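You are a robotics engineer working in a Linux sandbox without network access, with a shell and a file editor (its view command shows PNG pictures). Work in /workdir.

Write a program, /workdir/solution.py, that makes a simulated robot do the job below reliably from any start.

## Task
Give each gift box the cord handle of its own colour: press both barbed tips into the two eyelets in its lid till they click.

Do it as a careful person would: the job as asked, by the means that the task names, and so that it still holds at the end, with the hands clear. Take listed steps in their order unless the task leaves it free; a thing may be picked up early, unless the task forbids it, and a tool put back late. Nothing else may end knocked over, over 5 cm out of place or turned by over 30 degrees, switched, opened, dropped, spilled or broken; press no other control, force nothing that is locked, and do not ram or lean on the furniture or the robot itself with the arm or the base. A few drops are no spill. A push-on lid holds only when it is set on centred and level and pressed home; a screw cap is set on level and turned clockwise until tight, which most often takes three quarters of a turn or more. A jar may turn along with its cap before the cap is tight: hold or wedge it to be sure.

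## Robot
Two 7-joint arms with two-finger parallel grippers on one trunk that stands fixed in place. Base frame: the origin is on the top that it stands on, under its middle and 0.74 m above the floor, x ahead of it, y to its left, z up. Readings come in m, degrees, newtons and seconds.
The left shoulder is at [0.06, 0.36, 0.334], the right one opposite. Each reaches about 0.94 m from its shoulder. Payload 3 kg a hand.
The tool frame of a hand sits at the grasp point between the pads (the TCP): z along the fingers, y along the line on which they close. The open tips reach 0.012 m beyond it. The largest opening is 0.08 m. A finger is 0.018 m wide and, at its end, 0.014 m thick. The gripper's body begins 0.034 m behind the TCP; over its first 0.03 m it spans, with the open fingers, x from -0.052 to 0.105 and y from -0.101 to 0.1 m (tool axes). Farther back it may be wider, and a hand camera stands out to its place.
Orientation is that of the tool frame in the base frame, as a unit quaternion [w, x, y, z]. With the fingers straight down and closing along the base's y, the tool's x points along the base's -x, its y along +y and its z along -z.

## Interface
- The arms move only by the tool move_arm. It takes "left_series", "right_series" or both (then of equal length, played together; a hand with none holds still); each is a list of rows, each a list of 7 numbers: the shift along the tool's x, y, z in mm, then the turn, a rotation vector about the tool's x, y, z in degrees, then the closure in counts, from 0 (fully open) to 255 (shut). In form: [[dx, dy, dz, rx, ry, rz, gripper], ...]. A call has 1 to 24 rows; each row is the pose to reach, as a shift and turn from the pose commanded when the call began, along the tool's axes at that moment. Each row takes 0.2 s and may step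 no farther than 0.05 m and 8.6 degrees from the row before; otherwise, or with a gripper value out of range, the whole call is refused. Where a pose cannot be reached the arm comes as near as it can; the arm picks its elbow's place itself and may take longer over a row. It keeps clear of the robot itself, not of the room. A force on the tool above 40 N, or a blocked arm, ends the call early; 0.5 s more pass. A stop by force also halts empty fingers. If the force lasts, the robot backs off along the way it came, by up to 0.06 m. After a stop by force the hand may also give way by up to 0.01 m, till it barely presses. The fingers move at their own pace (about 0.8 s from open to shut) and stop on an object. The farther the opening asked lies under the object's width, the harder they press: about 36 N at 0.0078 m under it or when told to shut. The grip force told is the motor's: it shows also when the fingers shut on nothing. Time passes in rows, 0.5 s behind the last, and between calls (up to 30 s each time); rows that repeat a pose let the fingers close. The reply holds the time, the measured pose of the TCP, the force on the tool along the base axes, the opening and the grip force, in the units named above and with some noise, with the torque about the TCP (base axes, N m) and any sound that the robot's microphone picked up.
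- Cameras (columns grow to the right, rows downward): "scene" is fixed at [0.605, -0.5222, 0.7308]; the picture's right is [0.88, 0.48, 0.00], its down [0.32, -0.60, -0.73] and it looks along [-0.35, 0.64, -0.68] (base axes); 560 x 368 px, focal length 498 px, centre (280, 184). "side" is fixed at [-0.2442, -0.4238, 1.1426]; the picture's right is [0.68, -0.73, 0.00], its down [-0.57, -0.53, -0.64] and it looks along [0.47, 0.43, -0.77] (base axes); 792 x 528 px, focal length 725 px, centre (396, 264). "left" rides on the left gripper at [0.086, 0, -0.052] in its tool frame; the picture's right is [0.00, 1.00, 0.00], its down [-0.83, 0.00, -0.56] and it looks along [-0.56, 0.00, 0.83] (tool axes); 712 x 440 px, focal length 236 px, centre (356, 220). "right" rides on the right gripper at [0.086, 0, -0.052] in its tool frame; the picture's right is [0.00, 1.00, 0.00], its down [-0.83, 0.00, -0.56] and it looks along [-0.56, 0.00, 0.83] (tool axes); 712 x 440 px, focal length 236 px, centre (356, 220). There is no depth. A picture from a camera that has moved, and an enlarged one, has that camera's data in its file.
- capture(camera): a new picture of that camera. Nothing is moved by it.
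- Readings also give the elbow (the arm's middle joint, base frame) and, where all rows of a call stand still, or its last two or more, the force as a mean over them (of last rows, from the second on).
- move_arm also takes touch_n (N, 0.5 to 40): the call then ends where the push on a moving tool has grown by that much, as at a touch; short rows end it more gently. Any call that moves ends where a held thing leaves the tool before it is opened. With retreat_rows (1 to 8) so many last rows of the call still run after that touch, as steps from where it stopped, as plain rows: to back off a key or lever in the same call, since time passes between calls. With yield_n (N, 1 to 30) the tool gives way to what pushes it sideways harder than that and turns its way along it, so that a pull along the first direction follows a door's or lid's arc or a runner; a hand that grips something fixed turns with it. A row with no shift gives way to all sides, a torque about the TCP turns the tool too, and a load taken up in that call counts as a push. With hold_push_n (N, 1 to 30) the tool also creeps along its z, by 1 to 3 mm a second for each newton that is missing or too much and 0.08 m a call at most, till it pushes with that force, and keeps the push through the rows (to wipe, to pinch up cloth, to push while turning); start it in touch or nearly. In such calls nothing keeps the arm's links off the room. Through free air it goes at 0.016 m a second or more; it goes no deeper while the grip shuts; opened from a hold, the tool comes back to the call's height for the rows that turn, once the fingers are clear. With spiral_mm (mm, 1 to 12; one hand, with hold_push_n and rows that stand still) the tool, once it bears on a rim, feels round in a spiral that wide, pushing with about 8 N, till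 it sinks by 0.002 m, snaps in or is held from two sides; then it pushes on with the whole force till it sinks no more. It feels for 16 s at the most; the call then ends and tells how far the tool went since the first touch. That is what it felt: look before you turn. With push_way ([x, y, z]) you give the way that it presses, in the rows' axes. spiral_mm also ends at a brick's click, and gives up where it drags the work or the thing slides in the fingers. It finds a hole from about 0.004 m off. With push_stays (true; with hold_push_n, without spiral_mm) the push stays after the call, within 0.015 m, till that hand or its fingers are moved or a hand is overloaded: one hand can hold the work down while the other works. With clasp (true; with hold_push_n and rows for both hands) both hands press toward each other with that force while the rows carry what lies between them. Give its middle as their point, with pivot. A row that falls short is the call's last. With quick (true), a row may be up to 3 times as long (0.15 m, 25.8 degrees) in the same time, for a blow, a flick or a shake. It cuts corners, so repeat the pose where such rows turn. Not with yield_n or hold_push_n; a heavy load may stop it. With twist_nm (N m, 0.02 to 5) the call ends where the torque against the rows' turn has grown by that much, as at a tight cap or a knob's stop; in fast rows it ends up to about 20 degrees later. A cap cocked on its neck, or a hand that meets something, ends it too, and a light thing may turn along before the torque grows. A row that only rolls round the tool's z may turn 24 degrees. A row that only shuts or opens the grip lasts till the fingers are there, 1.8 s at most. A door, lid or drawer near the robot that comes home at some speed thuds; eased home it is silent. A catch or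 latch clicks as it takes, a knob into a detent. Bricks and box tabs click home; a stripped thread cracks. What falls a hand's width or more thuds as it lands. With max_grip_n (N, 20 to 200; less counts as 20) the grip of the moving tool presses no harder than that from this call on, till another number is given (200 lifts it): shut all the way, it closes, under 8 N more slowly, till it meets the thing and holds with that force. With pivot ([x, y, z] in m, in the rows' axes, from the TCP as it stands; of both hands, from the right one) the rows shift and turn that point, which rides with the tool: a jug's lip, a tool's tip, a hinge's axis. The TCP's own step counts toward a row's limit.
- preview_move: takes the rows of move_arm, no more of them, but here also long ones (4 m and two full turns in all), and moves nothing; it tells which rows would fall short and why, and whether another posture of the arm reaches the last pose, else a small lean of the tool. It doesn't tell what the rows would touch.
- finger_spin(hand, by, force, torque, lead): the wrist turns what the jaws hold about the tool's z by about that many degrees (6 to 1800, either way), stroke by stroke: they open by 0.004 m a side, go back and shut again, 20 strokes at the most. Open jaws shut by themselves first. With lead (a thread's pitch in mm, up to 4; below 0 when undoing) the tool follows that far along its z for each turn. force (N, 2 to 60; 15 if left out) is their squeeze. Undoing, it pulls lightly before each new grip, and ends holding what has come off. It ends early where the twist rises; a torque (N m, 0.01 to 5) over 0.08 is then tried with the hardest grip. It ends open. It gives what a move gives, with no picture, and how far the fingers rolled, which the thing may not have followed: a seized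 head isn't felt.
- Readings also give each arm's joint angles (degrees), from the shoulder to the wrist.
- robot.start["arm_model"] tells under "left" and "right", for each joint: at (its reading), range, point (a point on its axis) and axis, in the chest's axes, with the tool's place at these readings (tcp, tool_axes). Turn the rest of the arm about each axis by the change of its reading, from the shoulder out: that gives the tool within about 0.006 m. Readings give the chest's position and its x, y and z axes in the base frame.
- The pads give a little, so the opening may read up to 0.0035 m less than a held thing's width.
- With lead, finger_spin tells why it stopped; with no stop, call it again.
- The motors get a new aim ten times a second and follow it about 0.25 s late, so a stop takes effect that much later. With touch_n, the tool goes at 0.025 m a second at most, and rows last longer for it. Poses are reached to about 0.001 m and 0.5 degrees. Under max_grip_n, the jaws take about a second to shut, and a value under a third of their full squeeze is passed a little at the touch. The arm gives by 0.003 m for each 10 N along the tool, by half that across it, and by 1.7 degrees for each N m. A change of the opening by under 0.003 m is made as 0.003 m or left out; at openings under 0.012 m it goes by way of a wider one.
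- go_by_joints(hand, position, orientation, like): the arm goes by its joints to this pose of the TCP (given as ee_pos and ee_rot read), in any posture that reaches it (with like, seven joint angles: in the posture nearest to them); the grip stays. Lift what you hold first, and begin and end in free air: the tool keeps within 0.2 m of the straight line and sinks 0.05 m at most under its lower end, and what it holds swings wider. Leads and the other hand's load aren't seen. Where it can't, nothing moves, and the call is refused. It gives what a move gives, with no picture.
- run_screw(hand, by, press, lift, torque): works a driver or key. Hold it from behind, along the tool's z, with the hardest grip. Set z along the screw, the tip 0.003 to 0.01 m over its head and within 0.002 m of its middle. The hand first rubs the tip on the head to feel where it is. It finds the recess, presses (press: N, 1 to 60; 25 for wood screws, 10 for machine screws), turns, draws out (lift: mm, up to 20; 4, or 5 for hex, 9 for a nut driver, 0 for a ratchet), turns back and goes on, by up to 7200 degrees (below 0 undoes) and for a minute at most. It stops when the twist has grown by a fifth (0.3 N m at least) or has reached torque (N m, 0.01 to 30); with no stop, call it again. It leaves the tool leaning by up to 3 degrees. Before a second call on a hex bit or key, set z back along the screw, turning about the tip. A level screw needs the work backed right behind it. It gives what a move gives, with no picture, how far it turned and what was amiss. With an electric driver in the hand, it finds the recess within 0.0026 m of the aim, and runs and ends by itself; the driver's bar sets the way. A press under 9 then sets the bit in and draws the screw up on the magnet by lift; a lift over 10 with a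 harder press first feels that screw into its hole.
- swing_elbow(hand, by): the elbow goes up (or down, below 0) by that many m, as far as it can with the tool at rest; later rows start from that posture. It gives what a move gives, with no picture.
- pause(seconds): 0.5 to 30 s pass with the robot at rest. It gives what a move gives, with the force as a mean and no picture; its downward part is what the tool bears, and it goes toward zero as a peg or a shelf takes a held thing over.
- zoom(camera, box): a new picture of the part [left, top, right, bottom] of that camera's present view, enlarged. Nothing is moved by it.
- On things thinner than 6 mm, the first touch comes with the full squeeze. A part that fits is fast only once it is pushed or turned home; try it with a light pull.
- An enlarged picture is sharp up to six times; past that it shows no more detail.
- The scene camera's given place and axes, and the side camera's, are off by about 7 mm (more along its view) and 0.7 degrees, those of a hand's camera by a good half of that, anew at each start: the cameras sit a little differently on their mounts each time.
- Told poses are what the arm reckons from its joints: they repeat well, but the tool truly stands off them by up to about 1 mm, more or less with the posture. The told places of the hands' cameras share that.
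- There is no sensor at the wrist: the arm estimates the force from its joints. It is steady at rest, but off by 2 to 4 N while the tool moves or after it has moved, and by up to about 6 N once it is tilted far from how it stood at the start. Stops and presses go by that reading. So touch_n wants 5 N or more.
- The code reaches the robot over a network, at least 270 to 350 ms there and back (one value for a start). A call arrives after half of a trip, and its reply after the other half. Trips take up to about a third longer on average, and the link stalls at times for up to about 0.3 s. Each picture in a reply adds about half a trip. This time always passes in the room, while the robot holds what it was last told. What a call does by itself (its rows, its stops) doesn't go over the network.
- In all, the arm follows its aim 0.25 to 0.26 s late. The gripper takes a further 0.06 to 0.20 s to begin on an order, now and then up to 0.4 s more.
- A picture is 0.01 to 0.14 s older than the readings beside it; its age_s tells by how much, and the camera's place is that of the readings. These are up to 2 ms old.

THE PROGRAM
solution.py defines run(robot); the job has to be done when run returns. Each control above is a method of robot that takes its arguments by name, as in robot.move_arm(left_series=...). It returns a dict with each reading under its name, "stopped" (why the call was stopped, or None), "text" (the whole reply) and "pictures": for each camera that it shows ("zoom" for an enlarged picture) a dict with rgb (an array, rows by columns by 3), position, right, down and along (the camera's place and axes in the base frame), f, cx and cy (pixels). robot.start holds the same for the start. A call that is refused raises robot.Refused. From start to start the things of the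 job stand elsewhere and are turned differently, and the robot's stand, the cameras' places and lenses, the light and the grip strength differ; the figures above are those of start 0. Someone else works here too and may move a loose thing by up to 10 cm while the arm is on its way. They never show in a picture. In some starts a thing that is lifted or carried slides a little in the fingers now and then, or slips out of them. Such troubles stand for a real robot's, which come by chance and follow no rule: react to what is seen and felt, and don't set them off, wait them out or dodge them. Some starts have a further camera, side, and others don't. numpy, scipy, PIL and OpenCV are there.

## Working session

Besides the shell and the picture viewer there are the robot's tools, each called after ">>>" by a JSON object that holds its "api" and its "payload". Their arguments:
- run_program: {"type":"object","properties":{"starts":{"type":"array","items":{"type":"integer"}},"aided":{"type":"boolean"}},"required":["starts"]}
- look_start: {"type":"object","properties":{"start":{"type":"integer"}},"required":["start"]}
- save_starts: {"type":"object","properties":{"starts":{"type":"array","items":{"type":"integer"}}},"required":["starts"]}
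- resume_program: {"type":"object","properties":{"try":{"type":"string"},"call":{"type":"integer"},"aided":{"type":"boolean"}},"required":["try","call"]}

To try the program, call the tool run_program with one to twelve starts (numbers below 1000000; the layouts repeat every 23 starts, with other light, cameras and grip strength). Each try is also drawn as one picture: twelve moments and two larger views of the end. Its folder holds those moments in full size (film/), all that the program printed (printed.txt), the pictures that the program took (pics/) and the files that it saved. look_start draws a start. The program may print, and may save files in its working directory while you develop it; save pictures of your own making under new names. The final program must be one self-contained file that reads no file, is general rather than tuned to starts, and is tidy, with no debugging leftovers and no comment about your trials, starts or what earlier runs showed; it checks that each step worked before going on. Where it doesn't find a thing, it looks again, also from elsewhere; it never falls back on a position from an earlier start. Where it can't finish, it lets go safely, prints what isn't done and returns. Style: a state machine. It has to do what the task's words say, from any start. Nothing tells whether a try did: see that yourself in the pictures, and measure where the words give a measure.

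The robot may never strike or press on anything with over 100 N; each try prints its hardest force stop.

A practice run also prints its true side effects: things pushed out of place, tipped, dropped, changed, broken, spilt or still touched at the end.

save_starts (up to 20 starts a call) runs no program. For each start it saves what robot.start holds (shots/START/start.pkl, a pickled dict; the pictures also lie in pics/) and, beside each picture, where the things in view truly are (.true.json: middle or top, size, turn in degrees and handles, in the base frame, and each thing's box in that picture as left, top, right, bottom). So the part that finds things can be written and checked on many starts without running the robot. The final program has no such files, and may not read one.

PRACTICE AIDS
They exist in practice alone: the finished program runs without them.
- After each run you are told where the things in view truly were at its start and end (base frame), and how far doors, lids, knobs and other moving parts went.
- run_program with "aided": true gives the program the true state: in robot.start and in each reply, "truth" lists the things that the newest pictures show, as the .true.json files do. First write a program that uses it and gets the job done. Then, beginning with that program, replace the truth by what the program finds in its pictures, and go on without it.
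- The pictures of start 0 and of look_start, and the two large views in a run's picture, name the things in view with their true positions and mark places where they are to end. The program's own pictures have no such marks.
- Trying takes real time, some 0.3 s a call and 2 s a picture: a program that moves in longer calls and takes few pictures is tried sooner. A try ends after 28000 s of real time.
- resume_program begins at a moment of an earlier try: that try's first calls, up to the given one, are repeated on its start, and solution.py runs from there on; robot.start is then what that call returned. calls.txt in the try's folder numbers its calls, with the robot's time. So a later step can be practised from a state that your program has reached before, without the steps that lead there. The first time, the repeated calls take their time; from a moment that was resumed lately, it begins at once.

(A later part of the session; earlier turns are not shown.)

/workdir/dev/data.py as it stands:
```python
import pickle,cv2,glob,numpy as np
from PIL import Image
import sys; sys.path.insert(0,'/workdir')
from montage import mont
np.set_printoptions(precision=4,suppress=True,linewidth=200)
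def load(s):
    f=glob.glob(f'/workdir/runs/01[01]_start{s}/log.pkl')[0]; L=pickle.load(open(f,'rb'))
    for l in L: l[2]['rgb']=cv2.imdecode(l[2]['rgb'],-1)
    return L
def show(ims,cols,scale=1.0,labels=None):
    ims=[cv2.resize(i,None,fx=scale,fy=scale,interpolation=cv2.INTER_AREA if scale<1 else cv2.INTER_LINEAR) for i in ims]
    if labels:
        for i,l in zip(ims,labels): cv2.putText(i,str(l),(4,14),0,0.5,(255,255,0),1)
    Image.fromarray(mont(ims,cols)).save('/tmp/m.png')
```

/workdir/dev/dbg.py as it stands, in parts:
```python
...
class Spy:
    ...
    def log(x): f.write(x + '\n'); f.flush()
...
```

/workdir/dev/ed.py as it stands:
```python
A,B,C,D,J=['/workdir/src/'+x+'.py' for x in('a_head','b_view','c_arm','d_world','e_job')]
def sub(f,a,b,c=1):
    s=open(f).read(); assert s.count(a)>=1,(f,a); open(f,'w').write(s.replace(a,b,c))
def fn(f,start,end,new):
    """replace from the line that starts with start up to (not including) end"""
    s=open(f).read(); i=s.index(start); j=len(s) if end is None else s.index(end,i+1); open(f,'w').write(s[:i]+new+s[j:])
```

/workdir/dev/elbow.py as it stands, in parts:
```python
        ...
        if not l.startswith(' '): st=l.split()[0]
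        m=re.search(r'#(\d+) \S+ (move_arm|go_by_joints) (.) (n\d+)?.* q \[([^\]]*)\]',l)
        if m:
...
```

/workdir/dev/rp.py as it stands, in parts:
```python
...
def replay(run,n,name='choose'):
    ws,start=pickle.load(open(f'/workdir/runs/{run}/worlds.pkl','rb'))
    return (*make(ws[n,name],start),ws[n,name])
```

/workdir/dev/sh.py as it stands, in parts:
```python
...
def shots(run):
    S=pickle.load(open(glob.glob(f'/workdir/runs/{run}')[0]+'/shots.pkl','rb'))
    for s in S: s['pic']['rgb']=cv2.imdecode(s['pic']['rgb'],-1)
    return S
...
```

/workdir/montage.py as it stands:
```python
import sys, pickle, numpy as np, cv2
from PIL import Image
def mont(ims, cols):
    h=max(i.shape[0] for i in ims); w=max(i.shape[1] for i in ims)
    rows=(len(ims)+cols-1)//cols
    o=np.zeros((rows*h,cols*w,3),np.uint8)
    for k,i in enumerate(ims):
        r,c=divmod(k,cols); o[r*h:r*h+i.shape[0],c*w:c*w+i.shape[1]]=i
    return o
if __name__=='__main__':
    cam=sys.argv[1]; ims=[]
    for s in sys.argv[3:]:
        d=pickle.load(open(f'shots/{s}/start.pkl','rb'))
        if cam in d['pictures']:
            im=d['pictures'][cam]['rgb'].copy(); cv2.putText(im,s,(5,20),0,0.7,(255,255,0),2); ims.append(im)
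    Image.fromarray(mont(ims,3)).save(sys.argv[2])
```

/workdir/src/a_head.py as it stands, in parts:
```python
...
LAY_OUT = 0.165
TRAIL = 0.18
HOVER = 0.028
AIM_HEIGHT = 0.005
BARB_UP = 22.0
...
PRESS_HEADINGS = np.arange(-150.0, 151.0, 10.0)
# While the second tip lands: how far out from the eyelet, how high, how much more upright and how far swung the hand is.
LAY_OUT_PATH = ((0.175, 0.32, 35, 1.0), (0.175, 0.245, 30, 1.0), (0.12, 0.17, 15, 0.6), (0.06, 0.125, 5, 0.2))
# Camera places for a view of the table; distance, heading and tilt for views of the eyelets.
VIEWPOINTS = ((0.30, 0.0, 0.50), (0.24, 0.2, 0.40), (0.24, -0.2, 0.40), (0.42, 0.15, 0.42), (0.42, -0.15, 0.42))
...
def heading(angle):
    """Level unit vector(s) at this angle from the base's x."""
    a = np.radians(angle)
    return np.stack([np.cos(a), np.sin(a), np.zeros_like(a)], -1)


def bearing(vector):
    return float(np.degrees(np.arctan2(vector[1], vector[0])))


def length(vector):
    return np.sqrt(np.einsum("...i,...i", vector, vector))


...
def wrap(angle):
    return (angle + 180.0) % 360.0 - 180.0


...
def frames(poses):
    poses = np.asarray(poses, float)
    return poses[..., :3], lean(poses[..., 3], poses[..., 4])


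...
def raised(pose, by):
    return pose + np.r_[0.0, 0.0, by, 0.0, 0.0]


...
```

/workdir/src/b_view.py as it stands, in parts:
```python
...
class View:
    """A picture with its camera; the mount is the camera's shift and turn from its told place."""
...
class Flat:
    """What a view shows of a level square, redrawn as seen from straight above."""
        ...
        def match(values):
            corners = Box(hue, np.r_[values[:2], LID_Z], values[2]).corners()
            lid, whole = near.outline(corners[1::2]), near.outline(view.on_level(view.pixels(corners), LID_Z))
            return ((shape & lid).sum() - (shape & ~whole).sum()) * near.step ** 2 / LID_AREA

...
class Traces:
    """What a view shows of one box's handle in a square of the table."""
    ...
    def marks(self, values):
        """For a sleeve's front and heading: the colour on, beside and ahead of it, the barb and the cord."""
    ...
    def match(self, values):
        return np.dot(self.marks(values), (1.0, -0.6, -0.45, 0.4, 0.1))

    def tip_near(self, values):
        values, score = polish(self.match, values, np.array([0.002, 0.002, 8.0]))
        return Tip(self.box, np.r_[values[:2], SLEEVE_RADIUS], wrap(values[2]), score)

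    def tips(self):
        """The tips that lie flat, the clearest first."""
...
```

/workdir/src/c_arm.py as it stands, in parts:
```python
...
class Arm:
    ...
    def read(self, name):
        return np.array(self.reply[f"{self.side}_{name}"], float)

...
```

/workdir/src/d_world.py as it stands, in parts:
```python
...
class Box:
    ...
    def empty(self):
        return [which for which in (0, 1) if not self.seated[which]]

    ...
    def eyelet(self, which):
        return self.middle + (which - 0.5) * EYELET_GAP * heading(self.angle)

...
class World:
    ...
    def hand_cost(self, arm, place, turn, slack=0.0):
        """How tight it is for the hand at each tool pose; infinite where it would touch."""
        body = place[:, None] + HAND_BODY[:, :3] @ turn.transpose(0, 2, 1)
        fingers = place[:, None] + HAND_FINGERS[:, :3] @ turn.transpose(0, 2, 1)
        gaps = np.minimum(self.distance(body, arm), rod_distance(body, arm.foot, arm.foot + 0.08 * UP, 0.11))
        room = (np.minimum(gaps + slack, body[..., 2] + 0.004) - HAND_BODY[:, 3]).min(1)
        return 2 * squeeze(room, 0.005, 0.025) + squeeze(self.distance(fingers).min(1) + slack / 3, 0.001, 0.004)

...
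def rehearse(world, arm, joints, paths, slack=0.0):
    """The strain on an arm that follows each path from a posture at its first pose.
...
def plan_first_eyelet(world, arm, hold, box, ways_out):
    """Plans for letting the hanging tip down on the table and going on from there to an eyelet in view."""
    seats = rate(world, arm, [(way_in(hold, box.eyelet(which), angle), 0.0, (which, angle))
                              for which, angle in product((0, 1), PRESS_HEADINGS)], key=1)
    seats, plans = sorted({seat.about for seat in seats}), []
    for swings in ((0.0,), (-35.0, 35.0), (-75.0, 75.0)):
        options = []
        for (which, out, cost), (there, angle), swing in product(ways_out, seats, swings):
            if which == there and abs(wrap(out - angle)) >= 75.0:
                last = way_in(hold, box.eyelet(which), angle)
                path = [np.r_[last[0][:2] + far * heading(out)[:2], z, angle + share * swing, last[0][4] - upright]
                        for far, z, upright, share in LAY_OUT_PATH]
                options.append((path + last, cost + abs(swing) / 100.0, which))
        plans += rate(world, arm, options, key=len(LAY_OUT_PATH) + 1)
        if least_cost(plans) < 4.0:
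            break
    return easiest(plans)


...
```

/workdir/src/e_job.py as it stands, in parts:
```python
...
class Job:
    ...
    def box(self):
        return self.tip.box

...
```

```bash
cd /workdir; python - <<'E'
import sys; sys.path.insert(0,'dev')
from ed import *
sub(A,'''# While the second tip lands: how far out from the eyelet, how high, how much more upright and how far swung the hand is.
LAY_OUT_PATH = ((0.175, 0.32, 35, 1.0), (0.175, 0.245, 30, 1.0), (0.12, 0.17, 15, 0.6), (0.06, 0.125, 5, 0.2))
''','''# The second tip lands and is drawn into line by its taut cord: how far out from the eyelet the hand is,
# how high, how much more upright, and how much of its swing is left.
LAY_OUT_PATH = ((0.195, 0.32, 35, 1.0), (0.195, 0.24, 30, 1.0), (0.12, 0.228, 22, 0.7),
                (0.06, 0.195, 12, 0.4), (0.01, 0.145, 5, 0.1))
''')
sub(A,'TRAIL = 0.18\n','TRAIL = 0.18\nHANG_AHEAD = 0.02\n')
sub(D,'''                path = [np.r_[last[0][:2] + far * heading(out)[:2], z, angle + share * swing, last[0][4] - upright]
                        for far, z, upright, share in LAY_OUT_PATH]
''','''                path = []
                for far, z, upright, share in LAY_OUT_PATH:
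                    place = last[0][:3] + far * heading(out) - share * HANG_AHEAD * heading(angle + share * swing)
                    path.append(np.r_[place[:2], z, angle + share * swing, last[0][4] - upright])
''')
E
cat lg.sh; grep -n "^[a-z_]* @" runs/026_start92/log.txt | sed -n 1,60p | awk '{printf "%s %s %s | ", $1,$2,$3}'; echo; python - <<'E'
import pickle, numpy as np
S=pickle.load(open('/workdir/runs/026_start92/shots.pkl','rb'))
last=None
for s in S:
    T=[(t['name'][:5],np.round(t['centre'],4).tolist()) for t in s['truth'] or [] if 'pink cord tip' in t['name']]
    if T and T!=last: print(s['n'],s['state'],T); last=T
E
```

```text
#!/bin/bash
# lg.sh run from to : condensed log between call numbers
awk -v a=${2:-0} -v b=${3:-99999} '{ if (match($0,/#[0-9]+/)) n=substr($0,RSTART+1,RLENGTH-1)+0; if (n>=a && n<=b) print }' /workdir/runs/$1/log.txt | grep -vE "zoom|capture|cpu|is in reach" | sed 's/ n[0-9]* \[[^]]*\]//; s/like \[[^]]*\]//; s/  */ /g' | cut -c1-${4:-170}
1:start @0.0 #0 | 7:find_boxes @7.8 #4 | 12:calibrate @10.3 #6 | 36:survey @42.6 #27 | 42:choose @45.8 #29 | 45:approach @45.8 #29 | 58:grasp @75.8 #38 | 64:carry @78.7 #41 | 73:locate_eyelet @91.4 #46 | 85:line_up @101.7 #53 | 92:aim @101.7 #55 | 97:press @104.4 #57 | 110:let_go @118.1 #67 | 115:survey @123.2 #70 | 121:choose @127.0 #72 | 124:approach @127.0 #72 | 136:grasp @148.2 #80 | 142:carry @151.4 #83 | 148:lay_down @155.2 #85 | 155:regrip @167.7 #89 | 162:grasp @173.4 #93 | 168:carry @176.6 #96 | 177:locate_eyelet @185.6 #101 | 188:line_up @193.8 #107 | 195:aim @193.8 #109 | 200:press @198.2 #111 | 212:let_go @210.8 #120 | 217:survey @215.7 #123 | 224:choose @221.3 #126 | 227:approach @221.3 #126 | 240:grasp @244.4 #135 | 246:carry @247.3 #138 | 254:locate_eyelet @260.5 #142 | 266:line_up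 @271.5 #149 | 273:aim @271.5 #151 | 278:press @276.0 #153 | 290:let_go @290.4 #162 | 295:survey @295.6 #165 | 301:choose @301.0 #167 | 304:approach @301.0 #167 | 317:grasp @322.8 #176 | 323:carry @326.0 #179 | 331:locate_eyelet @335.1 #183 | 340:line_up @338.9 #187 | 347:aim @338.9 #189 | 352:press @341.7 #191 | 364:let_go @354.6 #200 | 369:survey @359.6 #203 | 375:choose @365.4 #205 | 378:approach @365.4 #205 | 390:grasp @383.9 #213 | 396:carry @387.1 #216 | 402:lay_down @392.5 #218 | 411:regrip @417.7 #224 | 418:grasp @423.5 #228 | 424:carry @426.3 #231 | 
6 find_boxes [('pink ', [0.296, -0.073, 0.007]), ('pink ', [0.312, -0.131, 0.007])]
138 grasp [('pink ', [0.296, -0.074, 0.04]), ('pink ', [0.312, -0.131, 0.007])]
140 carry [('pink ', [0.296, -0.075, 0.33]), ('pink ', [0.294, -0.113, 0.098])]
143 locate_eyelet [('pink ', [0.262, 0.027, 0.304]), ('pink ', [0.264, -0.022, 0.091])]
144 locate_eyelet [('pink ', [0.262, 0.027, 0.304]), ('pink ', [0.27, -0.002, 0.088])]
145 locate_eyelet [('pink ', [0.262, 0.027, 0.304]), ('pink ', [0.27, 0.0, 0.088])]
150 line_up [('pink ', [0.432, 0.079, 0.106]), ('pink ', [0.258, 0.044, 0.008])]
151 line_up [('pink ', [0.432, 0.079, 0.106]), ('pink ', [0.264, 0.049, 0.007])]
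153 aim [('pink ', [0.432, 0.078, 0.084]), ('pink ', [0.264, 0.053, 0.007])]
167 survey [('pink ', [0.432, 0.079, 0.066]), ('pink ', [0.264, 0.058, 0.007])]
179 grasp [('pink ', [0.432, 0.079, 0.066]), ('pink ', [0.264, 0.058, 0.039])]
181 carry [('pink ', [0.432, 0.079, 0.066]), ('pink ', [0.263, 0.058, 0.12])]
184 locate_eyelet [('pink ', [0.432, 0.079, 0.066]), ('pink ', [0.439, 0.007, 0.159])]
188 line_up [('pink ', [0.432, 0.079, 0.066]), ('pink ', [0.439, 0.008, 0.106])]
191 aim [('pink ', [0.432, 0.079, 0.066]), ('pink ', [0.438, 0.008, 0.083])]
205 survey [('pink ', [0.432, 0.079, 0.066]), ('pink ', [0.44, 0.006, 0.068])]
```

```bash
cd /workdir; ./lg.sh 026_start92 179 204 200; cat dev/sh.py; python dev/sh.py 026_start92 3 0.6 "183<n<207"
```

```text
 hold [18.6695 -0. 26.1054] 35.9 -> [18.7929 -1.1946 26.2569] 35.9 y-1.3
carry @326.0 #179
 #180 328.5 move_arm r -> [0.2759 0.0589 0.1308] F [-0.8 -4.3 1.4] w 0.0109 q [ 99. 27. -47. 124. 47. 74. 19.]
 hold [18.7929 -1.1946 26.2569] 35.9 -> [18.9318 -0.7243 26.4268] 35.9 y-1.4
 #182 335.1 go_by_joints r -> [ 0.4342 -0.002 0.1715] F [1.9 1. 1.3] w 0.0109 q [ 88. 9. -44. 142. 143. 28. -151.]
 plan right hue -22 cost 1.7 first [ 0.434 -0.002 0.171 60. 54.103] last [ 0.41 -0.044 0.14 60. 54.103] about 0
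locate_eyelet @335.1 #183
 hold [18.9318 -0.7243 26.4268] 35.9 -> [18.3473 -0.643 25.7243] 35.9 y-0.7
 #187 338.9 move_arm r -> [ 0.434 -0.0014 0.1181] F [ 1.8 -1.2 1.7] w 0.0109 q [ 86. 19. -42. 142. 148. 37. -151.]
 boxes -78 [0.4494 0.2362] 101.5 [1 1] m1; -22 [0.4357 0.0431] 95.8 [0 1] m0; 130 [ 0.4454 -0.1253] 62.9 [0 0] m0
 eyelet [0.4393 0.0073 0.0605] felt 0.0605
line_up @338.9 #187
 hold [18.3473 -0.643 25.7243] 35.9 -> [18.2069 -0.5246 25.5534] 35.9 y-1.0
 boxes -78 [0.4494 0.2362] 101.5 [1 1] m1; -22 [0.4357 0.0431] 95.8 [0 1] m0; 130 [ 0.4454 -0.1253] 62.9 [0 0] m0
 eyelet [0.4393 0.0073 0.0605] felt 0.0605
aim @338.9 #189
 #190 341.7 move_arm r -> [ 0.4327 -0.0011 0.0948] F [-0.1 1.1 0.2] w 0.0109 q [ 85. 24. -40. 141. 150. 40. -151.]
 hold [18.2069 -0.5246 25.5534] 35.9 -> [18.3936 -0.9688 25.7843] 35.9 y-1.1
press @341.7 #191
 #192 343.9 move_arm r -> [ 0.433 -0.0008 0.09 ] F [ 0.7 -0.6 4. ] w 0.0109 q [ 85. 24. -40. 141. 150. 41. -151.]
 #193 345.2 move_arm r -> [ 0.4333 -0.0011 0.0887] F [ 1.4 -0.9 6.5] w 0.0109 q [ 85. 25. -40. 141. 150. 41. -151.]
 #194 346.5 move_arm r -> [ 0.4335 -0.0014 0.0878] F [-0.7 0.3 9. ] w 0.0109 q [ 85. 25. -40. 141. 150. 42. -151.]
 #195 347.9 move_arm r -> [ 0.4334 -0.0014 0.0862] F [-0.4 -0.3 9.3] w 0.0109 q [ 85. 25. -40. 141. 151. 42. -151.]
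 #196 349.2 move_arm r -> [ 0.4335 -0.0015 0.0842] F [ 1.1 -2.6 11.7] w 0.0109 q [ 85. 26. -40. 141. 151. 42. -151.]
 #197 350.5 move_arm r -> [ 0.4336 -0.0015 0.0823] F [-0.5 -0.7 13.7] w 0.0109 q [ 84. 26. -40. 141. 151. 43. -151.]
 #198 351.9 move_arm r -> [ 0.4336 -0.0016 0.0788] F [ 2. 0.7 14.1] w 0.0109 q [ 84. 27. -40. 141. 151. 43. -151.] <heard: snap>
 #199 353.3 move_arm r -> [ 0.4345 -0.0007 0.0786] F [ 2.3 4.1 13.5] w 0.0110 q [ 84. 27. -39. 141. 151. 44. -151.]
 #200 354.6 move_arm r -> [ 0.4342 -0.0014 0.0776] F [1.8 1.5 2.8] w 0.0110 q [ 84. 27. -39. 141. 151. 43. -151.]
 eyelet [0.4393 0.0073 0.0605] felt 0.0605
let_go @354.6 #200
 #201 356.2 move_arm r -> [ 0.4332 -0.0016 0.0776] F [ 1.5 -1.3 0.8] w 0.0280 q [ 84. 27. -39. 141. 151. 42. -151.]
 #202 358.4 move_arm r -> [ 0.4088 -0.044 0.1384] F [ 1.5 -0.7 0.3] w 0.0280 q [ 86. 8. -45. 150. 147. 34. -158.]
 #203 359.6 move_arm r -> [ 0.4091 -0.0445 0.2004] F [2.4 0.3 0.9] w 0.0280 q [ 86. -6. -44. 149. 143. 20. -158.]
survey @359.6 #203
 #204 365.4 go_by_joints r -> [0.3634 0.0004 0.422 ] F [ 0.8 -1.6 0.7] w 0.0280 q [ 45. -7. -1. 112. 14. 90. 42.]
import sys,pickle,cv2,numpy as np,glob
sys.path.insert(0,'/workdir/dev')
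from data import show
def shots(run):
    S=pickle.load(open(glob.glob(f'/workdir/runs/{run}')[0]+'/shots.pkl','rb'))
    for s in S: s['pic']['rgb']=cv2.imdecode(s['pic']['rgb'],-1)
    return S
if __name__=='__main__':
    # sh.py run cols scale filter(expr on s)
    S=[s for s in shots(sys.argv[1]) if eval(sys.argv[4],dict(s,np=np,r=s['args'][1] if s['args'] else 0))]
    show([s['pic']['rgb'] for s in S],int(sys.argv[2]),float(sys.argv[3]),['%d %s'%(s['n'],s['state']) for s in S]); print(len(S))
7
```

View /tmp/m.png

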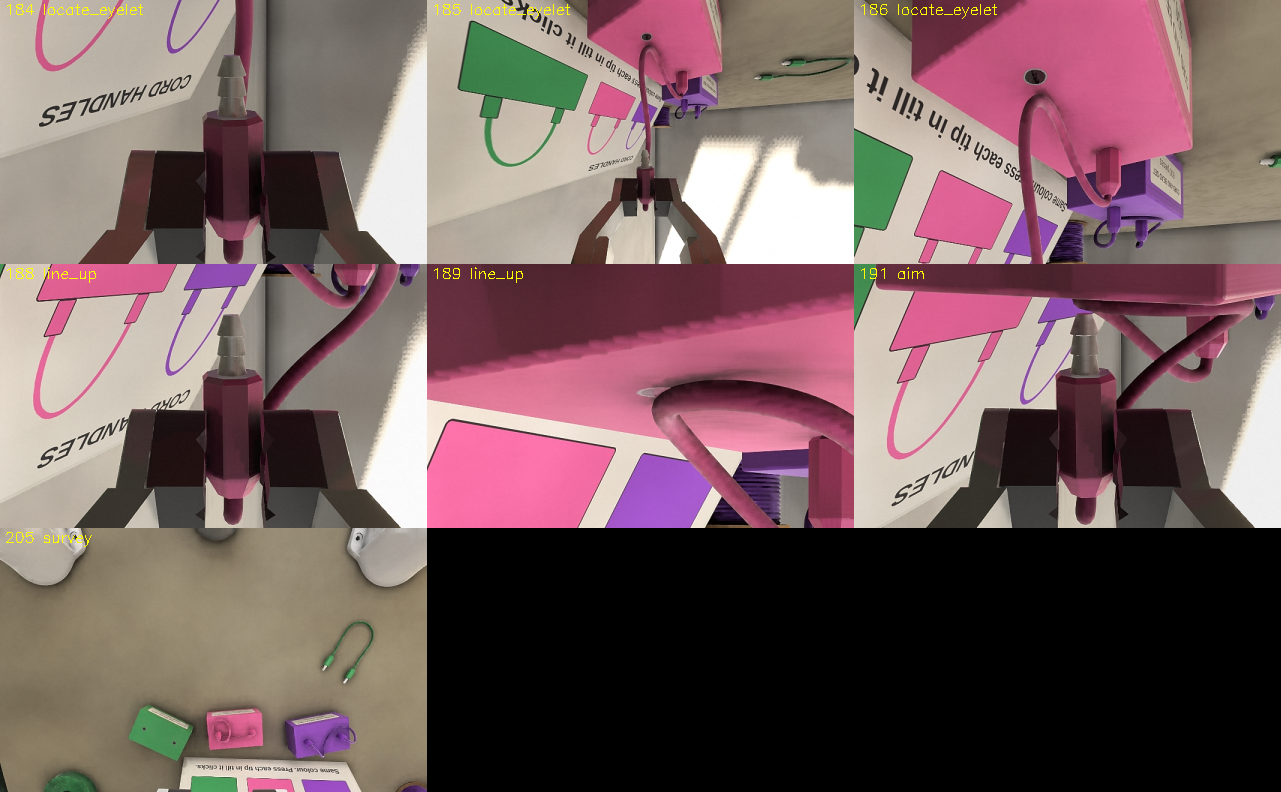

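```bash
cd /workdir; cat dev/rp.py; cat > dev/x3.py <<'E'
import sys,glob,re
# second tips: was the side way used?
for pat in sys.argv[1:]:
  for d in sorted(glob.glob(f'/workdir/runs/{pat}*')):
    L=open(d+'/log.txt').read().split('\n'); out=[]
    for i,l in enumerate(L):
        if l.startswith('locate_eyelet'):
            pl=[x for x in L[:i] if x.startswith('  plan')][-1]
            z=float(re.findall(r'first \[([^\]]*)\]',pl)[0].split()[2])
            if z>0.25: continue
            j=i+1
            while not L[j].startswith('  cpu'): j+=1
            n=sum('move_arm' in x for x in L[i:j]); out.append(n)
    print(d[-12:],out)
E
python dev/x3.py 023 024 026
```

```text
import sys,time,pickle
for f in('a_head','b_view','c_arm','d_world'): exec(open(f'/workdir/src/{f}.py').read())
np.set_printoptions(precision=3,suppress=True,linewidth=200)
def make(w,start):
    W=World(); W.boxes=[Box(*b) for b in w['boxes']]; W.chart_foot=w['foot']
    W.tips=[Tip(W.boxes[t[0]],*t[1:]) for t in w['tips']]; W.cords={W.boxes[k]:c for k,c in w['cords'].items()}
    class R: pass
    R.start=start
    return W,[Arm(R,x) for x in('right','left')]
def replay(run,n,name='choose'):
    ws,start=pickle.load(open(f'/workdir/runs/{run}/worlds.pkl','rb'))
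    return (*make(ws[n,name],start),ws[n,name])
/023_start23 [3, 1, 3]
/023_start34 [3, 3, 3]
/023_start53 [3, 3, 3]
/023_start70 [3, 3, 3]
/023_start71 [3, 3, 1]
/023_start72 [3, 3, 3]
/023_start73 [3, 3]
/023_start74 [1, 3, 3]
/023_start75 [3, 3]
/023_start77 [3, 3]
/023_start78 [3, 3, 3]
/023_start79 [3, 3, 3]
024_start100 [1, 3, 3]
024_start101 [3, 3, 3]
024_start102 [3, 3, 3]
024_start103 [3, 3, 3]
/024_start73 [3, 0, 3, 3]
/024_start75 [3, 1, 3]
/024_start77 [3, 3]
/024_start80 [3, 3, 3]
/024_start92 [3, 3, 3]
/024_start93 [3, 3, 1, 3]
/024_start94 [3, 3, 3]
/024_start97 [1, 3, 1]
026_start102 [3, 3]
026_start103 [3]
/026_start92 [3, 1]
/026_start94 [3, 3]
```

```bash
cd /workdir; grep -n "^regrip\|^lay_down\|^grasp\|^let_go" runs/026_start103/log.txt | tail -6
```

```text
287:grasp @303.5 #159
299:lay_down @310.5 #164
306:regrip @327.4 #168
313:grasp @332.5 #172
318:let_go @337.9 #175
347:grasp @371.9 #191
```

```bash
cd /workdir; ./lg.sh 026_start103 150 195 190; python dev/sh.py 026_start103 3 0.6 "155<n<181"
```

```text
 #150 285.3 go_by_joints l -> [ 0.363 -0. 0.4219] F [ 0. -1. -1.4] w 0.0284 q [ 79. -9. -33. 112. 10. 89. 46.]
 boxes -70 [0.4523 0.2247] 63.5 [0 0] m0; -15 [0.4602 0.0319] 86.5 [1 0] m0; 123 [ 0.4455 -0.1203] 99.9 [1 1] m0
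 tips -70 [0.344 0.063 0.006] -13 s1.22 c0; -70 [0.332 0.004 0.006] -12 s1.21 c0; -15 [ 0.309 -0.085 0.006] -180 s0.88 c0
choose @285.3 #151
 plan left hue -15 cost 0.3 first [ 0.328 -0.085 0.14 0.329 14. ] last [ 0.328 -0.085 0.015 0.329 14. ] about 
approach @285.3 #151
 #152 296.7 go_by_joints l -> [ 0.3284 -0.0846 0.1399] F [ 2.4 -2.1 -0.2] w 0.0284 q [ 70. 12. -10. 138. -24. 25. 82.]
 #154 298.1 move_arm l -> [ 0.3284 -0.0855 0.1249] F [ 2.2 -0.4 0.5] w 0.0284 q [ 66. 14. -7. 137. -26. 24. 84.]
 tip [ 0.3095 -0.0851 0.0063] -> along 2.1 side 0.2 turn 3 s1.18
 #157 300.7 move_arm l -> [ 0.3266 -0.0851 0.0504] F [-0.6 -1.3 -0.2] w 0.0284 q [ 69. 26. -10. 134. -30. 16. 92.]
 tip [ 0.3075 -0.0863 0.0063] -> along 0.7 side -0.1 turn 1 s1.14
 #159 303.5 move_arm l -> [ 0.3257 -0.0851 0.0144] F [-0.3 -1.4 -1.3] w 0.0284 q [ 71. 32. -12. 132. -31. 13. 96.]
grasp @303.5 #159
 #160 305.1 move_arm l -> [ 0.3256 -0.0849 0.0143] F [-0.2 -1. -1.4] w 0.0115 q [ 71. 32. -12. 132. -31. 13. 96.]
 #161 306.4 move_arm l -> [ 0.3253 -0.0852 0.0495] F [ 0.2 -1.7 -0.4] w 0.0115 q [ 70. 26. -10. 134. -30. 16. 94.]
 hold [31.933 0. 0.3291] -13.9 -> [31.1174 1.3329 -0.6937] -13.9 y-1.3
carry @306.4 #162
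 #163 310.5 move_arm l -> [ 0.3252 -0.0841 0.1309] F [-0.1 -0.6 -0.1] w 0.0115 q [ 68. 13. -8. 137. -26. 26. 88.]
 hold [31.1174 1.3329 -0.6937] -13.9 -> [31.4488 0.8854 -0.2627] -13.9 y-0.0
 plan left hue -15 cost 0.3 first [ 0.328 -0.085 0.14 0.329 14. ] last [ 0.328 -0.085 0.015 0.329 14. ] about 
lay_down @310.5 #164
 #165 323.5 go_by_joints l -> [ 0.3121 -0.0389 0.1196] F [-1.5 -2.9 -0.2] w 0.0115 q [ 23. 11. 32. 146. -30. 21. -118.]
 #167 325.6 move_arm l -> [ 0.3122 -0.0391 0.0405] F [ 0.6 0.4 -0.2] w 0.0115 q [ 34. 25. 17. 140. -53. 14. -99.]
 #168 327.4 move_arm l -> [ 0.3116 -0.0389 0.0163] F [ 0. -1.6 3.8] w 0.0115 q [ 37. 29. 13. 138. -59. 12. -94.]
 plan left hue -15 cost 8.7 first [ 0.312 -0.039 0.12 520. -8.085] last [ 0.318 -0.042 0.14 520. -36. ] about 
regrip @327.4 #168
 #169 329.1 move_arm l -> [ 0.3118 -0.039 0.0162] F [ 0.1 -2.5 4.2] w 0.0185 q [ 36. 29. 14. 138. -58. 12. -95.]
 #170 330.9 move_arm l -> [ 0.3182 -0.0421 0.0177] F [-0.1 -2.8 4.7] w 0.0183 q [ 61. 28. -3. 135. -121. 24. -24.]
 tip [ 0.3359 -0.0485 0.0063] -> along 5.4 side 1.1 turn 34 s1.09
 #172 332.5 move_arm l -> [ 0.3223 -0.0433 0.0176] F [-3.1 -0.1 7.4] w 0.0185 q [ 61. 28. -4. 135. -120. 23. -25.]
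grasp @332.5 #172
 #173 334.9 move_arm l -> [ 0.3224 -0.0431 0.0175] F [-1. -0.1 3.8] w 0.0029 q [ 61. 28. -4. 135. -120. 23. -25.] STOPPED stopped in row 3 (left hand): the held thing left the tool; the comm
 #174 336.3 move_arm l -> [ 0.3231 -0.043 0.0162] F [-1.8 -1.1 0.4] w 0.0176 q [ 61. 28. -3. 135. -120. 23. -25.]
 #175 337.9 move_arm l -> [ 0.323 -0.0431 0.0164] F [-1.1 -1.4 0.8] w 0.0000 q [ 61. 28. -3. 135. -120. 23. -25.]
let_go @337.9 #175
 #176 339.8 move_arm l -> [ 0.323 -0.0431 0.0164] F [-1.1 -1.5 0.7] w 0.0280 q [ 61. 28. -3. 135. -120. 23. -25.]
 #177 341.9 move_arm l -> [ 0.2892 -0.0308 0.09 ] F [ 0.4 -1. -0.2] w 0.0280 q [ 63. 13. -4. 146. -107. 23. -37.]
 #178 343.5 move_arm l -> [ 0.2899 -0.03 0.1997] F [-1.1 -2.5 -1.2] w 0.0280 q [ 62. -7. -3. 153. -80. 22. -69.]
survey @343.5 #178
 #179 347.2 go_by_joints l -> [0.3626 0.0002 0.422 ] F [ 0.6 -3.1 -2. ] w 0.0280 q [ 49. -8. -5. 112. 13. 90. 43.]
 #181 350.5 go_by_joints l -> [0.3029 0.2005 0.3209] F [ 0.1 -2.5 0. ] w 0.0280 q [ 19. -35. 7. 151. 13. 82. 20.]
 boxes -70 [0.4527 0.2242] 63.5 [0 0] m0; -15 [0.4601 0.0316] 86.5 [1 0] m2; 123 [ 0.4455 -0.1203] 99.9 [1 1] m0
 tips -70 [0.344 0.062 0.006] -12 s1.23 c0; -70 [0.331 0.004 0.006] -11 s1.21 c0; -15 [ 0.422 -0.051 0.006] 1 s0.76 c0
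choose @350.5 #182
 plan right hue -70 cost 9.7 first [ 0.326 0.066 0.34 167.553 -36. ] last [ 0.326 0.066 0.016 167.553 -36. ] about 
approach @350.5 #182
 #183 360.8 go_by_joints l -> [0.2994 0.3596 0.6856] F [-1.2 -4.9 -1.7] w 0.0280 q [ 0. -40. -0. 100. 0. 120. 0.]
 #184 363.8 go_by_joints r -> [0.3256 0.0661 0.3396] F [ 3.5 -1.1 -1.5] w 0.0286 q [ 65. -10. 3. 133. -43. 58. -76.]
 #186 366.4 move_arm r -> [0.3255 0.0668 0.1262] F [ 4.6 -0.9 0.1] w 0.0286 q [ 65. 14. -1. 136. -63. 40. -50.]
 tip [0.3444 0.0622 0.0063] -> along 0.9 side -1.0 turn 0 s1.31
 #189 369.0 move_arm r -> [0.3263 0.0658 0.0506] F [ 3.9 -1.2 -0.4] w 0.0286 q [ 66. 26. -2. 132. -72. 36. -38.]
 tip [0.3451 0.0611 0.0063] -> along 0.4 side 0.1 turn 1 s1.31
 #191 371.9 move_arm r -> [0.3271 0.0648 0.0166] F [ 3.8 -1.6 -0.6] w 0.0286 q [ 66. 31. -3. 130. -77. 34. -33.]
grasp @371.9 #191
 #192 373.7 move_arm r -> [0.3265 0.0645 0.0166] F [ 4. -1.5 -1.2] w 0.0113 q [ 66. 31. -3. 130. -77. 34. -33.]
 #193 374.8 move_arm r -> [0.3268 0.0642 0.0498] F [ 3.1 -1.2 -1.3] w 0.0113 q [ 65. 26. -2. 133. -73. 36. -38.]
 hold [19.2353 -0. 26.7517] 36.1 -> [19.6726 -0.0594 27.2736] 36.1 y0.4
carry @374.8 #194
 #195 380.1 move_arm r -> [0.3265 0.0644 0.3405] F [ 3.2 -1.4 -1.1] w 0.0113 q [ 63. -11. 5. 134. -42. 58. -77.]
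6
```

View /tmp/m.png

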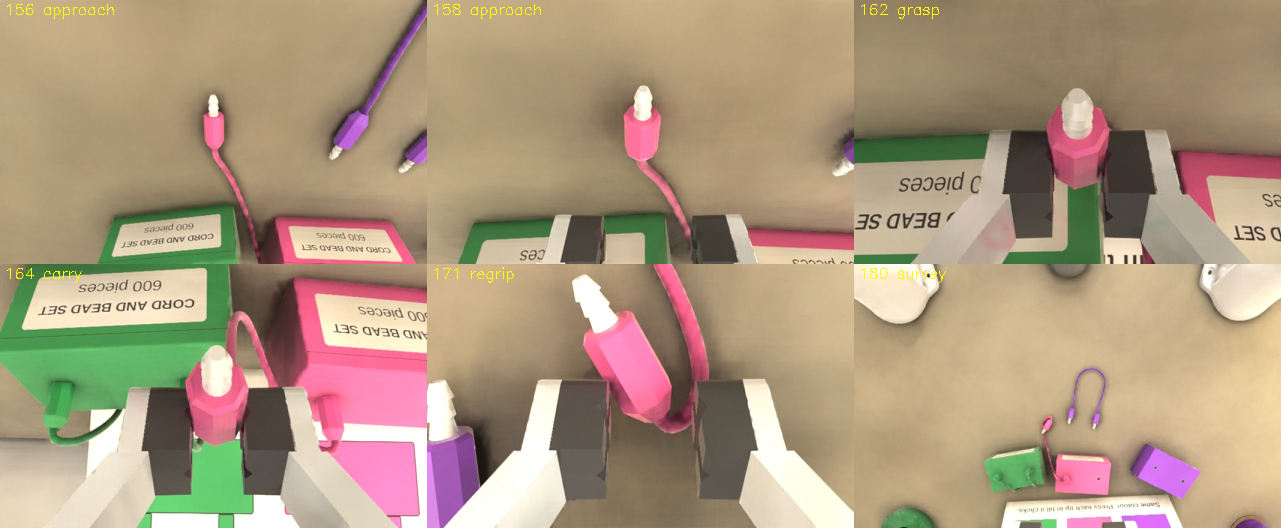

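```bash
cd /workdir; cat > dev/x4.py <<'E'
import sys; sys.path.insert(0,'/workdir/dev')
from rp import *
from sh import shots
from data import show
run=sys.argv[1]; ns=[int(x) for x in sys.argv[3:]]; hue=float(sys.argv[2])
ims=[]
for s in shots(run):
    if s['n'] in ns:
        v=View(s['pic'],s['mount']); B=[Box(*b) for b in s['boxes']]; b=min(B,key=lambda b:abs(wrap(b.hue-hue)))
        T=Traces(v,b,B,np.array([0.17,0,0]),0.48,0.0015)
        print(s['n'],[(t.front.round(3),round(t.angle),round(t.score,2)) for t in T.tips()])
        tt=[t for t in s['truth'] if 'cord tip' in t['name'] and t['centre'][2]<0.05]
        for t in tt: print('  truth',t['name'],t['centre'],t['yaw'],t.get('size'))
        c=min(tt,key=lambda t:length(np.array(t['centre'])-b.middle))['centre']
        F=Flat(v,np.r_[c[:2],0.006],0.1,0.0004); ims.append(F.rgb.astype(np.uint8)[::-1,::-1].copy())
        T2=Traces(v,b,B,np.r_[c[:2],0.006],0.1,0.0004); ims.append(np.dstack([(T2.colour*255).astype(np.uint8)[::-1,::-1]]*3))
        for a in range(0,360,45):
            t=T.tip_near(np.r_[c[:2]+0.006*heading(a)[:2],a]); print('   ',a,t.front.round(3),round(t.angle),round(t.score,2),np.round(T.marks(np.r_[t.front[:2],t.angle]),2))
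show(ims,4,0.64,['']*len(ims))
E
python dev/x4.py 026_start103 -15 180 182
```

```text
180 []
  truth purple cord tip [0.339, 0.062, 0.007] -102.0 [0.013, 0.013, 0.036]
  truth purple cord tip [0.326, 0.004, 0.007] -102.0 [0.013, 0.013, 0.036]
  truth pink cord tip [0.352, -0.053, 0.007] -125.0 [0.013, 0.013, 0.036]
    0 [0.345 0.06  0.006] 6 0.29 [0.06 0.   0.02 0.6  0.  ]
    45 [0.346 0.071 0.006] 62 0.08 [0.09 0.02 0.   0.01 0.  ]
    90 [0.357 0.057 0.006] 145 0.24 [0.  0.  0.  0.6 0. ]
    135 [0.337 0.062 0.006] 141 0.07 [0.05 0.02 0.   0.08 0.  ]
    180 [0.341 0.062 0.006] 147 0.06 [0.03 0.03 0.   0.13 0.  ]
    225 [0.336 0.054 0.006] -120 0.07 [ 0.09  0.02  0.   -0.01  0.  ]
    270 [0.341 0.054 0.006] -88 0.08 [ 0.09  0.01  0.   -0.02  0.  ]
    315 [0.345 0.051 0.006] -36 0.07 [0.07 0.   0.   0.02 0.  ]
182 [(array([ 0.422, -0.051,  0.006]), 1, np.float64(0.76)), (array([ 0.36 , -0.058,  0.006]), -44, np.float64(0.75))]
  truth purple cord tip [0.339, 0.062, 0.007] -102.0 [0.013, 0.013, 0.036]
  truth purple cord tip [0.326, 0.004, 0.007] -102.0 [0.013, 0.013, 0.036]
  truth pink cord tip [0.352, -0.053, 0.007] -125.0 [0.013, 0.013, 0.036]
    0 [0.347 0.058 0.006] 9 0.3 [0.06 0.   0.01 0.6  0.  ]
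    45 [0.344 0.075 0.006] 22 0.1 [0.06 0.   0.   0.06 0.14]
    90 [0.343 0.063 0.006] 78 0.05 [0.03 0.02 0.03 0.1  0.  ]
    135 [0.336 0.062 0.006] 139 0.1 [0.05 0.   0.   0.14 0.  ]
    180 [0.328 0.061 0.006] 174 0.09 [0.06 0.02 0.03 0.13 0.  ]
    225 [0.331 0.067 0.006] -157 0.1 [0.05 0.01 0.   0.13 0.  ]
    270 [0.343 0.054 0.006] -89 0.07 [ 0.08  0.01  0.   -0.    0.  ]
    315 [0.346 0.05  0.006] -32 0.06 [0.05 0.   0.   0.02 0.  ]
```

View /tmp/m.png

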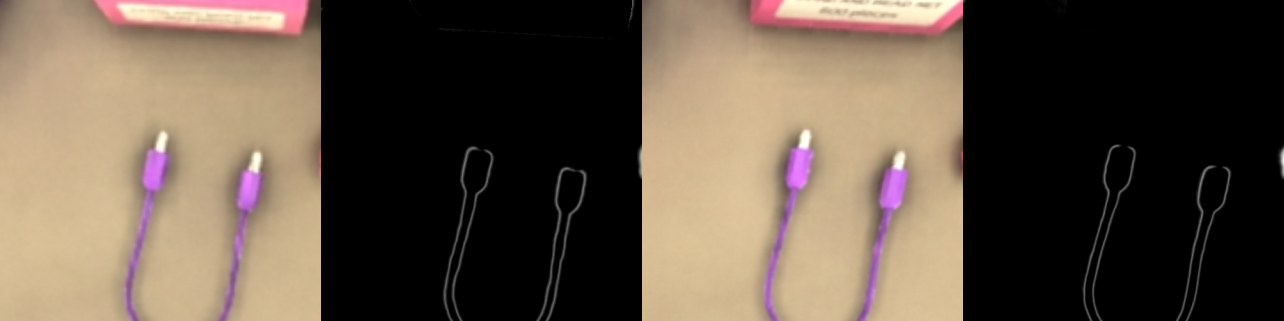

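```bash
cd /workdir; sed -i "s/        c=min(tt,key=lambda t:length(np.array(t\['centre'\])-b.middle))\['centre'\]/        c=min([t for t in tt if ('pink' if abs(hue+20)<25 else 'green' if hue>0 else 'purple') in t['name']],key=lambda t:length(np.array(t['centre'])-b.middle))['centre']/" dev/x4.py; python dev/x4.py 026_start103 -15 180 182 | grep -v truth
```

```text
180 []
    0 [ 0.358 -0.058  0.006] -15 0.84 [0.77 0.37 0.08 0.6  0.93]
    45 [ 0.36  -0.047  0.006] 39 0.49 [ 0.76  0.44  0.02 -0.01  0.01]
    90 [ 0.358 -0.044  0.006] 61 0.49 [ 0.77  0.44  0.01 -0.01  0.  ]
    135 [ 0.346 -0.049  0.006] 143 0.21 [0.6  0.54 0.65 0.59 0.  ]
    180 [ 0.344 -0.046  0.006] 168 0.28 [0.59 0.35 0.65 0.48 0.  ]
    225 [ 0.351 -0.063  0.006] -99 0.51 [0.75 0.39 0.02 0.01 0.  ]
    270 [ 0.351 -0.063  0.006] -98 0.51 [0.75 0.39 0.02 0.01 0.  ]
    315 [ 0.359 -0.055  0.006] -38 0.71 [0.71 0.46 0.08 0.6  0.65]
182 [(array([ 0.422, -0.051,  0.006]), 1, np.float64(0.76)), (array([ 0.36 , -0.058,  0.006]), -44, np.float64(0.75))]
    0 [ 0.36  -0.057  0.006] -18 0.73 [0.7  0.46 0.07 0.6  1.  ]
    45 [ 0.362 -0.047  0.006] -6 0.61 [0.65 0.31 0.04 0.16 0.98]
    90 [ 0.356 -0.043  0.006] 80 0.38 [0.63 0.44 0.02 0.04 0.  ]
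    135 [ 0.344 -0.044  0.006] 154 0.35 [0.7  0.38 0.85 0.53 0.57]
    180 [ 0.349 -0.049  0.006] 165 0.26 [0.48 0.28 0.74 0.46 0.96]
    225 [ 0.356 -0.063  0.006] -81 0.42 [0.62 0.35 0.   0.   0.01]
    270 [ 0.356 -0.063  0.006] -81 0.42 [0.62 0.34 0.   0.   0.01]
    315 [ 0.36  -0.058  0.006] -44 0.75 [0.68 0.4  0.07 0.6  0.97]
```

View /tmp/m.png

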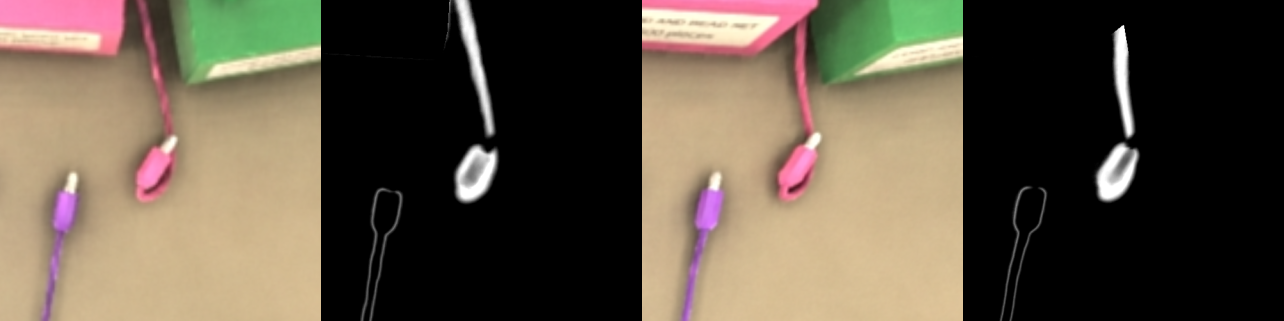

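```bash
cd /workdir; cat > dev/x5.py <<'E'
import sys,glob,re,pickle,numpy as np
from collections import Counter
wrap=lambda a:(a+180)%360-180
C=Counter()
for pat in sys.argv[1:]:
  for d in sorted(glob.glob(f'/workdir/runs/{pat}*')):
    try: ws,_=pickle.load(open(d+'/worlds.pkl','rb'))
    except Exception: continue
    L=open(d+'/log.txt').read().split('\n')
    st=[(i,l.split()[0],int(l.split('#')[1])) for i,l in enumerate(L) if re.match(r'^[a-z_]+ @',l)]
    for k,(i,name,n) in enumerate(st):
        if name!='lay_down' or (n,name) not in ws: continue
        w=ws[n,name]; b=w['boxes'][w['box']]
        pl=[x for x in L[i:st[k+1][0]] if x.startswith('  plan')]
        nxt=[s[1] for s in st[k+1:k+5]]
        if not pl: print(d[-12:],n,'noplan'); continue
        last=np.array(re.findall(r'last \[([^\]]*)\]',pl[0])[0].split(),float)
        ok=nxt==['regrip','grasp','carry','locate_eyelet']
        if any(b[3]):
            a=b[1]+(b[3].index(True)-.5)*.072*np.array([np.cos(np.radians(b[2])),np.sin(np.radians(b[2])),0])
            v=last[:2]-a[:2]; turn=abs(wrap(last[3]+180-np.degrees(np.arctan2(v[1],v[0]))))
            key='tether %d'%(20*round(turn/20))
        else: key='free'
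        C[key,ok]+=1
        if not ok: print(d[-12:],n,key,nxt)
for k in sorted(C): print(k,C[k])
E
python dev/x5.py 02
```

```text
/020_start31 99 tether 20 ['regrip', 'grasp', 'carry', 'carry']
/020_start31 361 tether 20 ['let_go', 'survey', 'choose', 'approach']
s/020_start5 236 free ['let_go', 'survey', 'choose', 'approach']
s/020_start5 259 free ['let_go', 'survey', 'choose', 'approach']
s/020_start8 256 tether 0 ['let_go', 'survey', 'choose', 'approach']
/021_start28 154 tether 20 ['regrip', 'grasp', 'carry', 'lay_down']
/021_start28 220 free ['let_go', 'survey', 'choose', 'approach']
/021_start34 421 tether 0 ['regrip', 'grasp', 'carry', 'put_away']
/021_start77 278 tether 20 ['let_go', 'survey', 'choose', 'approach']
/021_start77 300 tether 20 ['let_go', 'survey', 'choose', 'approach']
/021_start77 322 tether 40 ['let_go', 'survey', 'choose', 'approach']
/021_start77 344 tether 40 ['let_go', 'survey', 'choose', 'approach']
/021_start77 366 tether 20 ['let_go', 'survey', 'choose', 'approach']
/021_start77 440 tether 20 ['let_go', 'survey', 'choose', 'approach']
/022_start28 216 free ['let_go', 'survey', 'choose', 'approach']
/022_start34 185 tether 140 ['regrip', 'grasp', 'let_go', 'survey']
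/022_start50 123 free ['regrip', 'grasp', 'carry', 'carry']
/022_start51 214 free ['let_go', 'survey', 'choose', 'approach']
/022_start51 240 free ['let_go', 'survey', 'choose', 'approach']
/022_start52 223 tether 160 ['let_go', 'survey', 'choose', 'approach']
/022_start77 293 tether 140 ['regrip', 'grasp', 'let_go', 'survey']
/022_start77 322 tether 140 ['regrip', 'grasp', 'let_go', 'survey']
/022_start77 349 tether 160 ['let_go', 'survey', 'choose', 'approach']
/023_start73 180 tether 140 ['regrip', 'grasp', 'let_go', 'survey']
/023_start74 220 free ['let_go', 'survey', 'choose', 'approach']
024_start100 301 tether 140 ['regrip', 'grasp', 'carry', 'lay_down']
024_start103 182 tether 140 ['regrip', 'grasp', 'carry', 'put_away']
025_start103 182 tether 140 ['regrip', 'grasp', 'let_go', 'survey']
/025_start92 229 free ['regrip', 'grasp', 'carry']
026_start103 164 tether 140 ['regrip', 'grasp', 'let_go', 'survey']
/026_start92 218 free ['regrip', 'grasp', 'carry']
('free', False) 10
('free', True) 46
('tether 0', False) 2
('tether 0', True) 21
('tether 100', True) 17
('tether 140', False) 8
('tether 140', True) 5
('tether 160', False) 2
('tether 20', False) 7
('tether 20', True) 42
('tether 40', False) 2
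('tether 40', True) 3
```

```bash
cd /workdir; cat > dev/x6.py <<'E'
import sys,glob,re; sys.path.insert(0,'/workdir/dev')
from rp import *
for pat in sys.argv[1:]:
  for d in sorted(glob.glob(f'/workdir/runs/{pat}*')):
    L=open(d+'/log.txt').read().split('\n'); run=d.split('/')[-1]
    st=[(i,l.split()[0],int(l.split('#')[1])) for i,l in enumerate(L) if re.match(r'^[a-z_]+ @',l)]
    for k,(i,name,n) in enumerate(st):
        if name!='locate_eyelet': continue
        pl=[x for x in L[:i] if x.startswith('  plan')][-1]
        first=np.array(re.findall(r'first \[([^\]]*)\]',pl)[0].split(),float)
        if first[2]>0.25 or sum('move_arm' in x for x in L[i:st[k+1][0]])!=1: continue
        W,arms,w=replay(run,st[k-1][2],'carry'); arm=arms[w['side']=='left']; box=W.boxes[w['box']]
        q=np.array(re.findall(r' q \[([^\]]*)\]',[x for x in L[:i] if ' q [' in x][-1])[0].split(),float)
        hover=raised(first,HOVER-0.08); across=heading(box.angle+90); across*=np.sign(across@heading(hover[3]))
        to=bearing(box.middle-box.eyelet(box.empty[0]))
        o=[]
        for far in (0.05,0.03,0.02,-0.03,-0.05):
            aside=hover+np.r_[far*across,0,0]; way=[raised(aside,.05),raised(aside,-.005),hover]
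            o.append('%.2f:%d%d'%(far,np.isfinite(W.hand_cost(arm,*frames(way),slack=.003)).all(),np.isfinite(rehearse(W,arm,q[None],np.array([[first,*way]]),.004)[1][0])))
        print(run,n,'rel',round(wrap(first[3]-to)),q,o)
E
python dev/x6.py 023 024 026
```

```text
023_start23 223 rel -36 [  86.    8.  -42.  142.  143.   27. -150.] ['0.05:01', '0.03:01', '0.02:11', '-0.03:11', '-0.05:11']
023_start71 294 rel -55 [ -14.   68.   77.  124. -140.   65.  102.] ['0.05:01', '0.03:01', '0.02:11', '-0.03:11', '-0.05:11']
023_start74 88 rel -13 [   7.  -15.    7.  168.   77.   58. -148.] ['0.05:10', '0.03:10', '0.02:10', '-0.03:11', '-0.05:01']
024_start100 88 rel -4 [  36.  -12.   -4.  165.   99.   44. -147.] ['0.05:01', '0.03:01', '0.02:11', '-0.03:11', '-0.05:10']
024_start75 194 rel 23 [  89.   32.  -28.  109.  135.   19. -128.] ['0.05:01', '0.03:01', '0.02:11', '-0.03:11', '-0.05:11']
024_start93 224 rel -9 [  42.   15.   -1.  128.   65.   41. -121.] ['0.05:01', '0.03:01', '0.02:11', '-0.03:11', '-0.05:11']
024_start97 89 rel -13 [   6.  -16.    8.  169.   77.   59. -148.] ['0.05:10', '0.03:10', '0.02:10', '-0.03:11', '-0.05:01']
024_start97 289 rel -7 [ -42.  -27.   44.  170.   77.   69. -147.] ['0.05:01', '0.03:01', '0.02:11', '-0.03:10', '-0.05:10']
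026_start92 183 rel -36 [  88.    9.  -44.  142.  143.   28. -151.] ['0.05:01', '0.03:01', '0.02:11', '-0.03:11', '-0.05:11']
```

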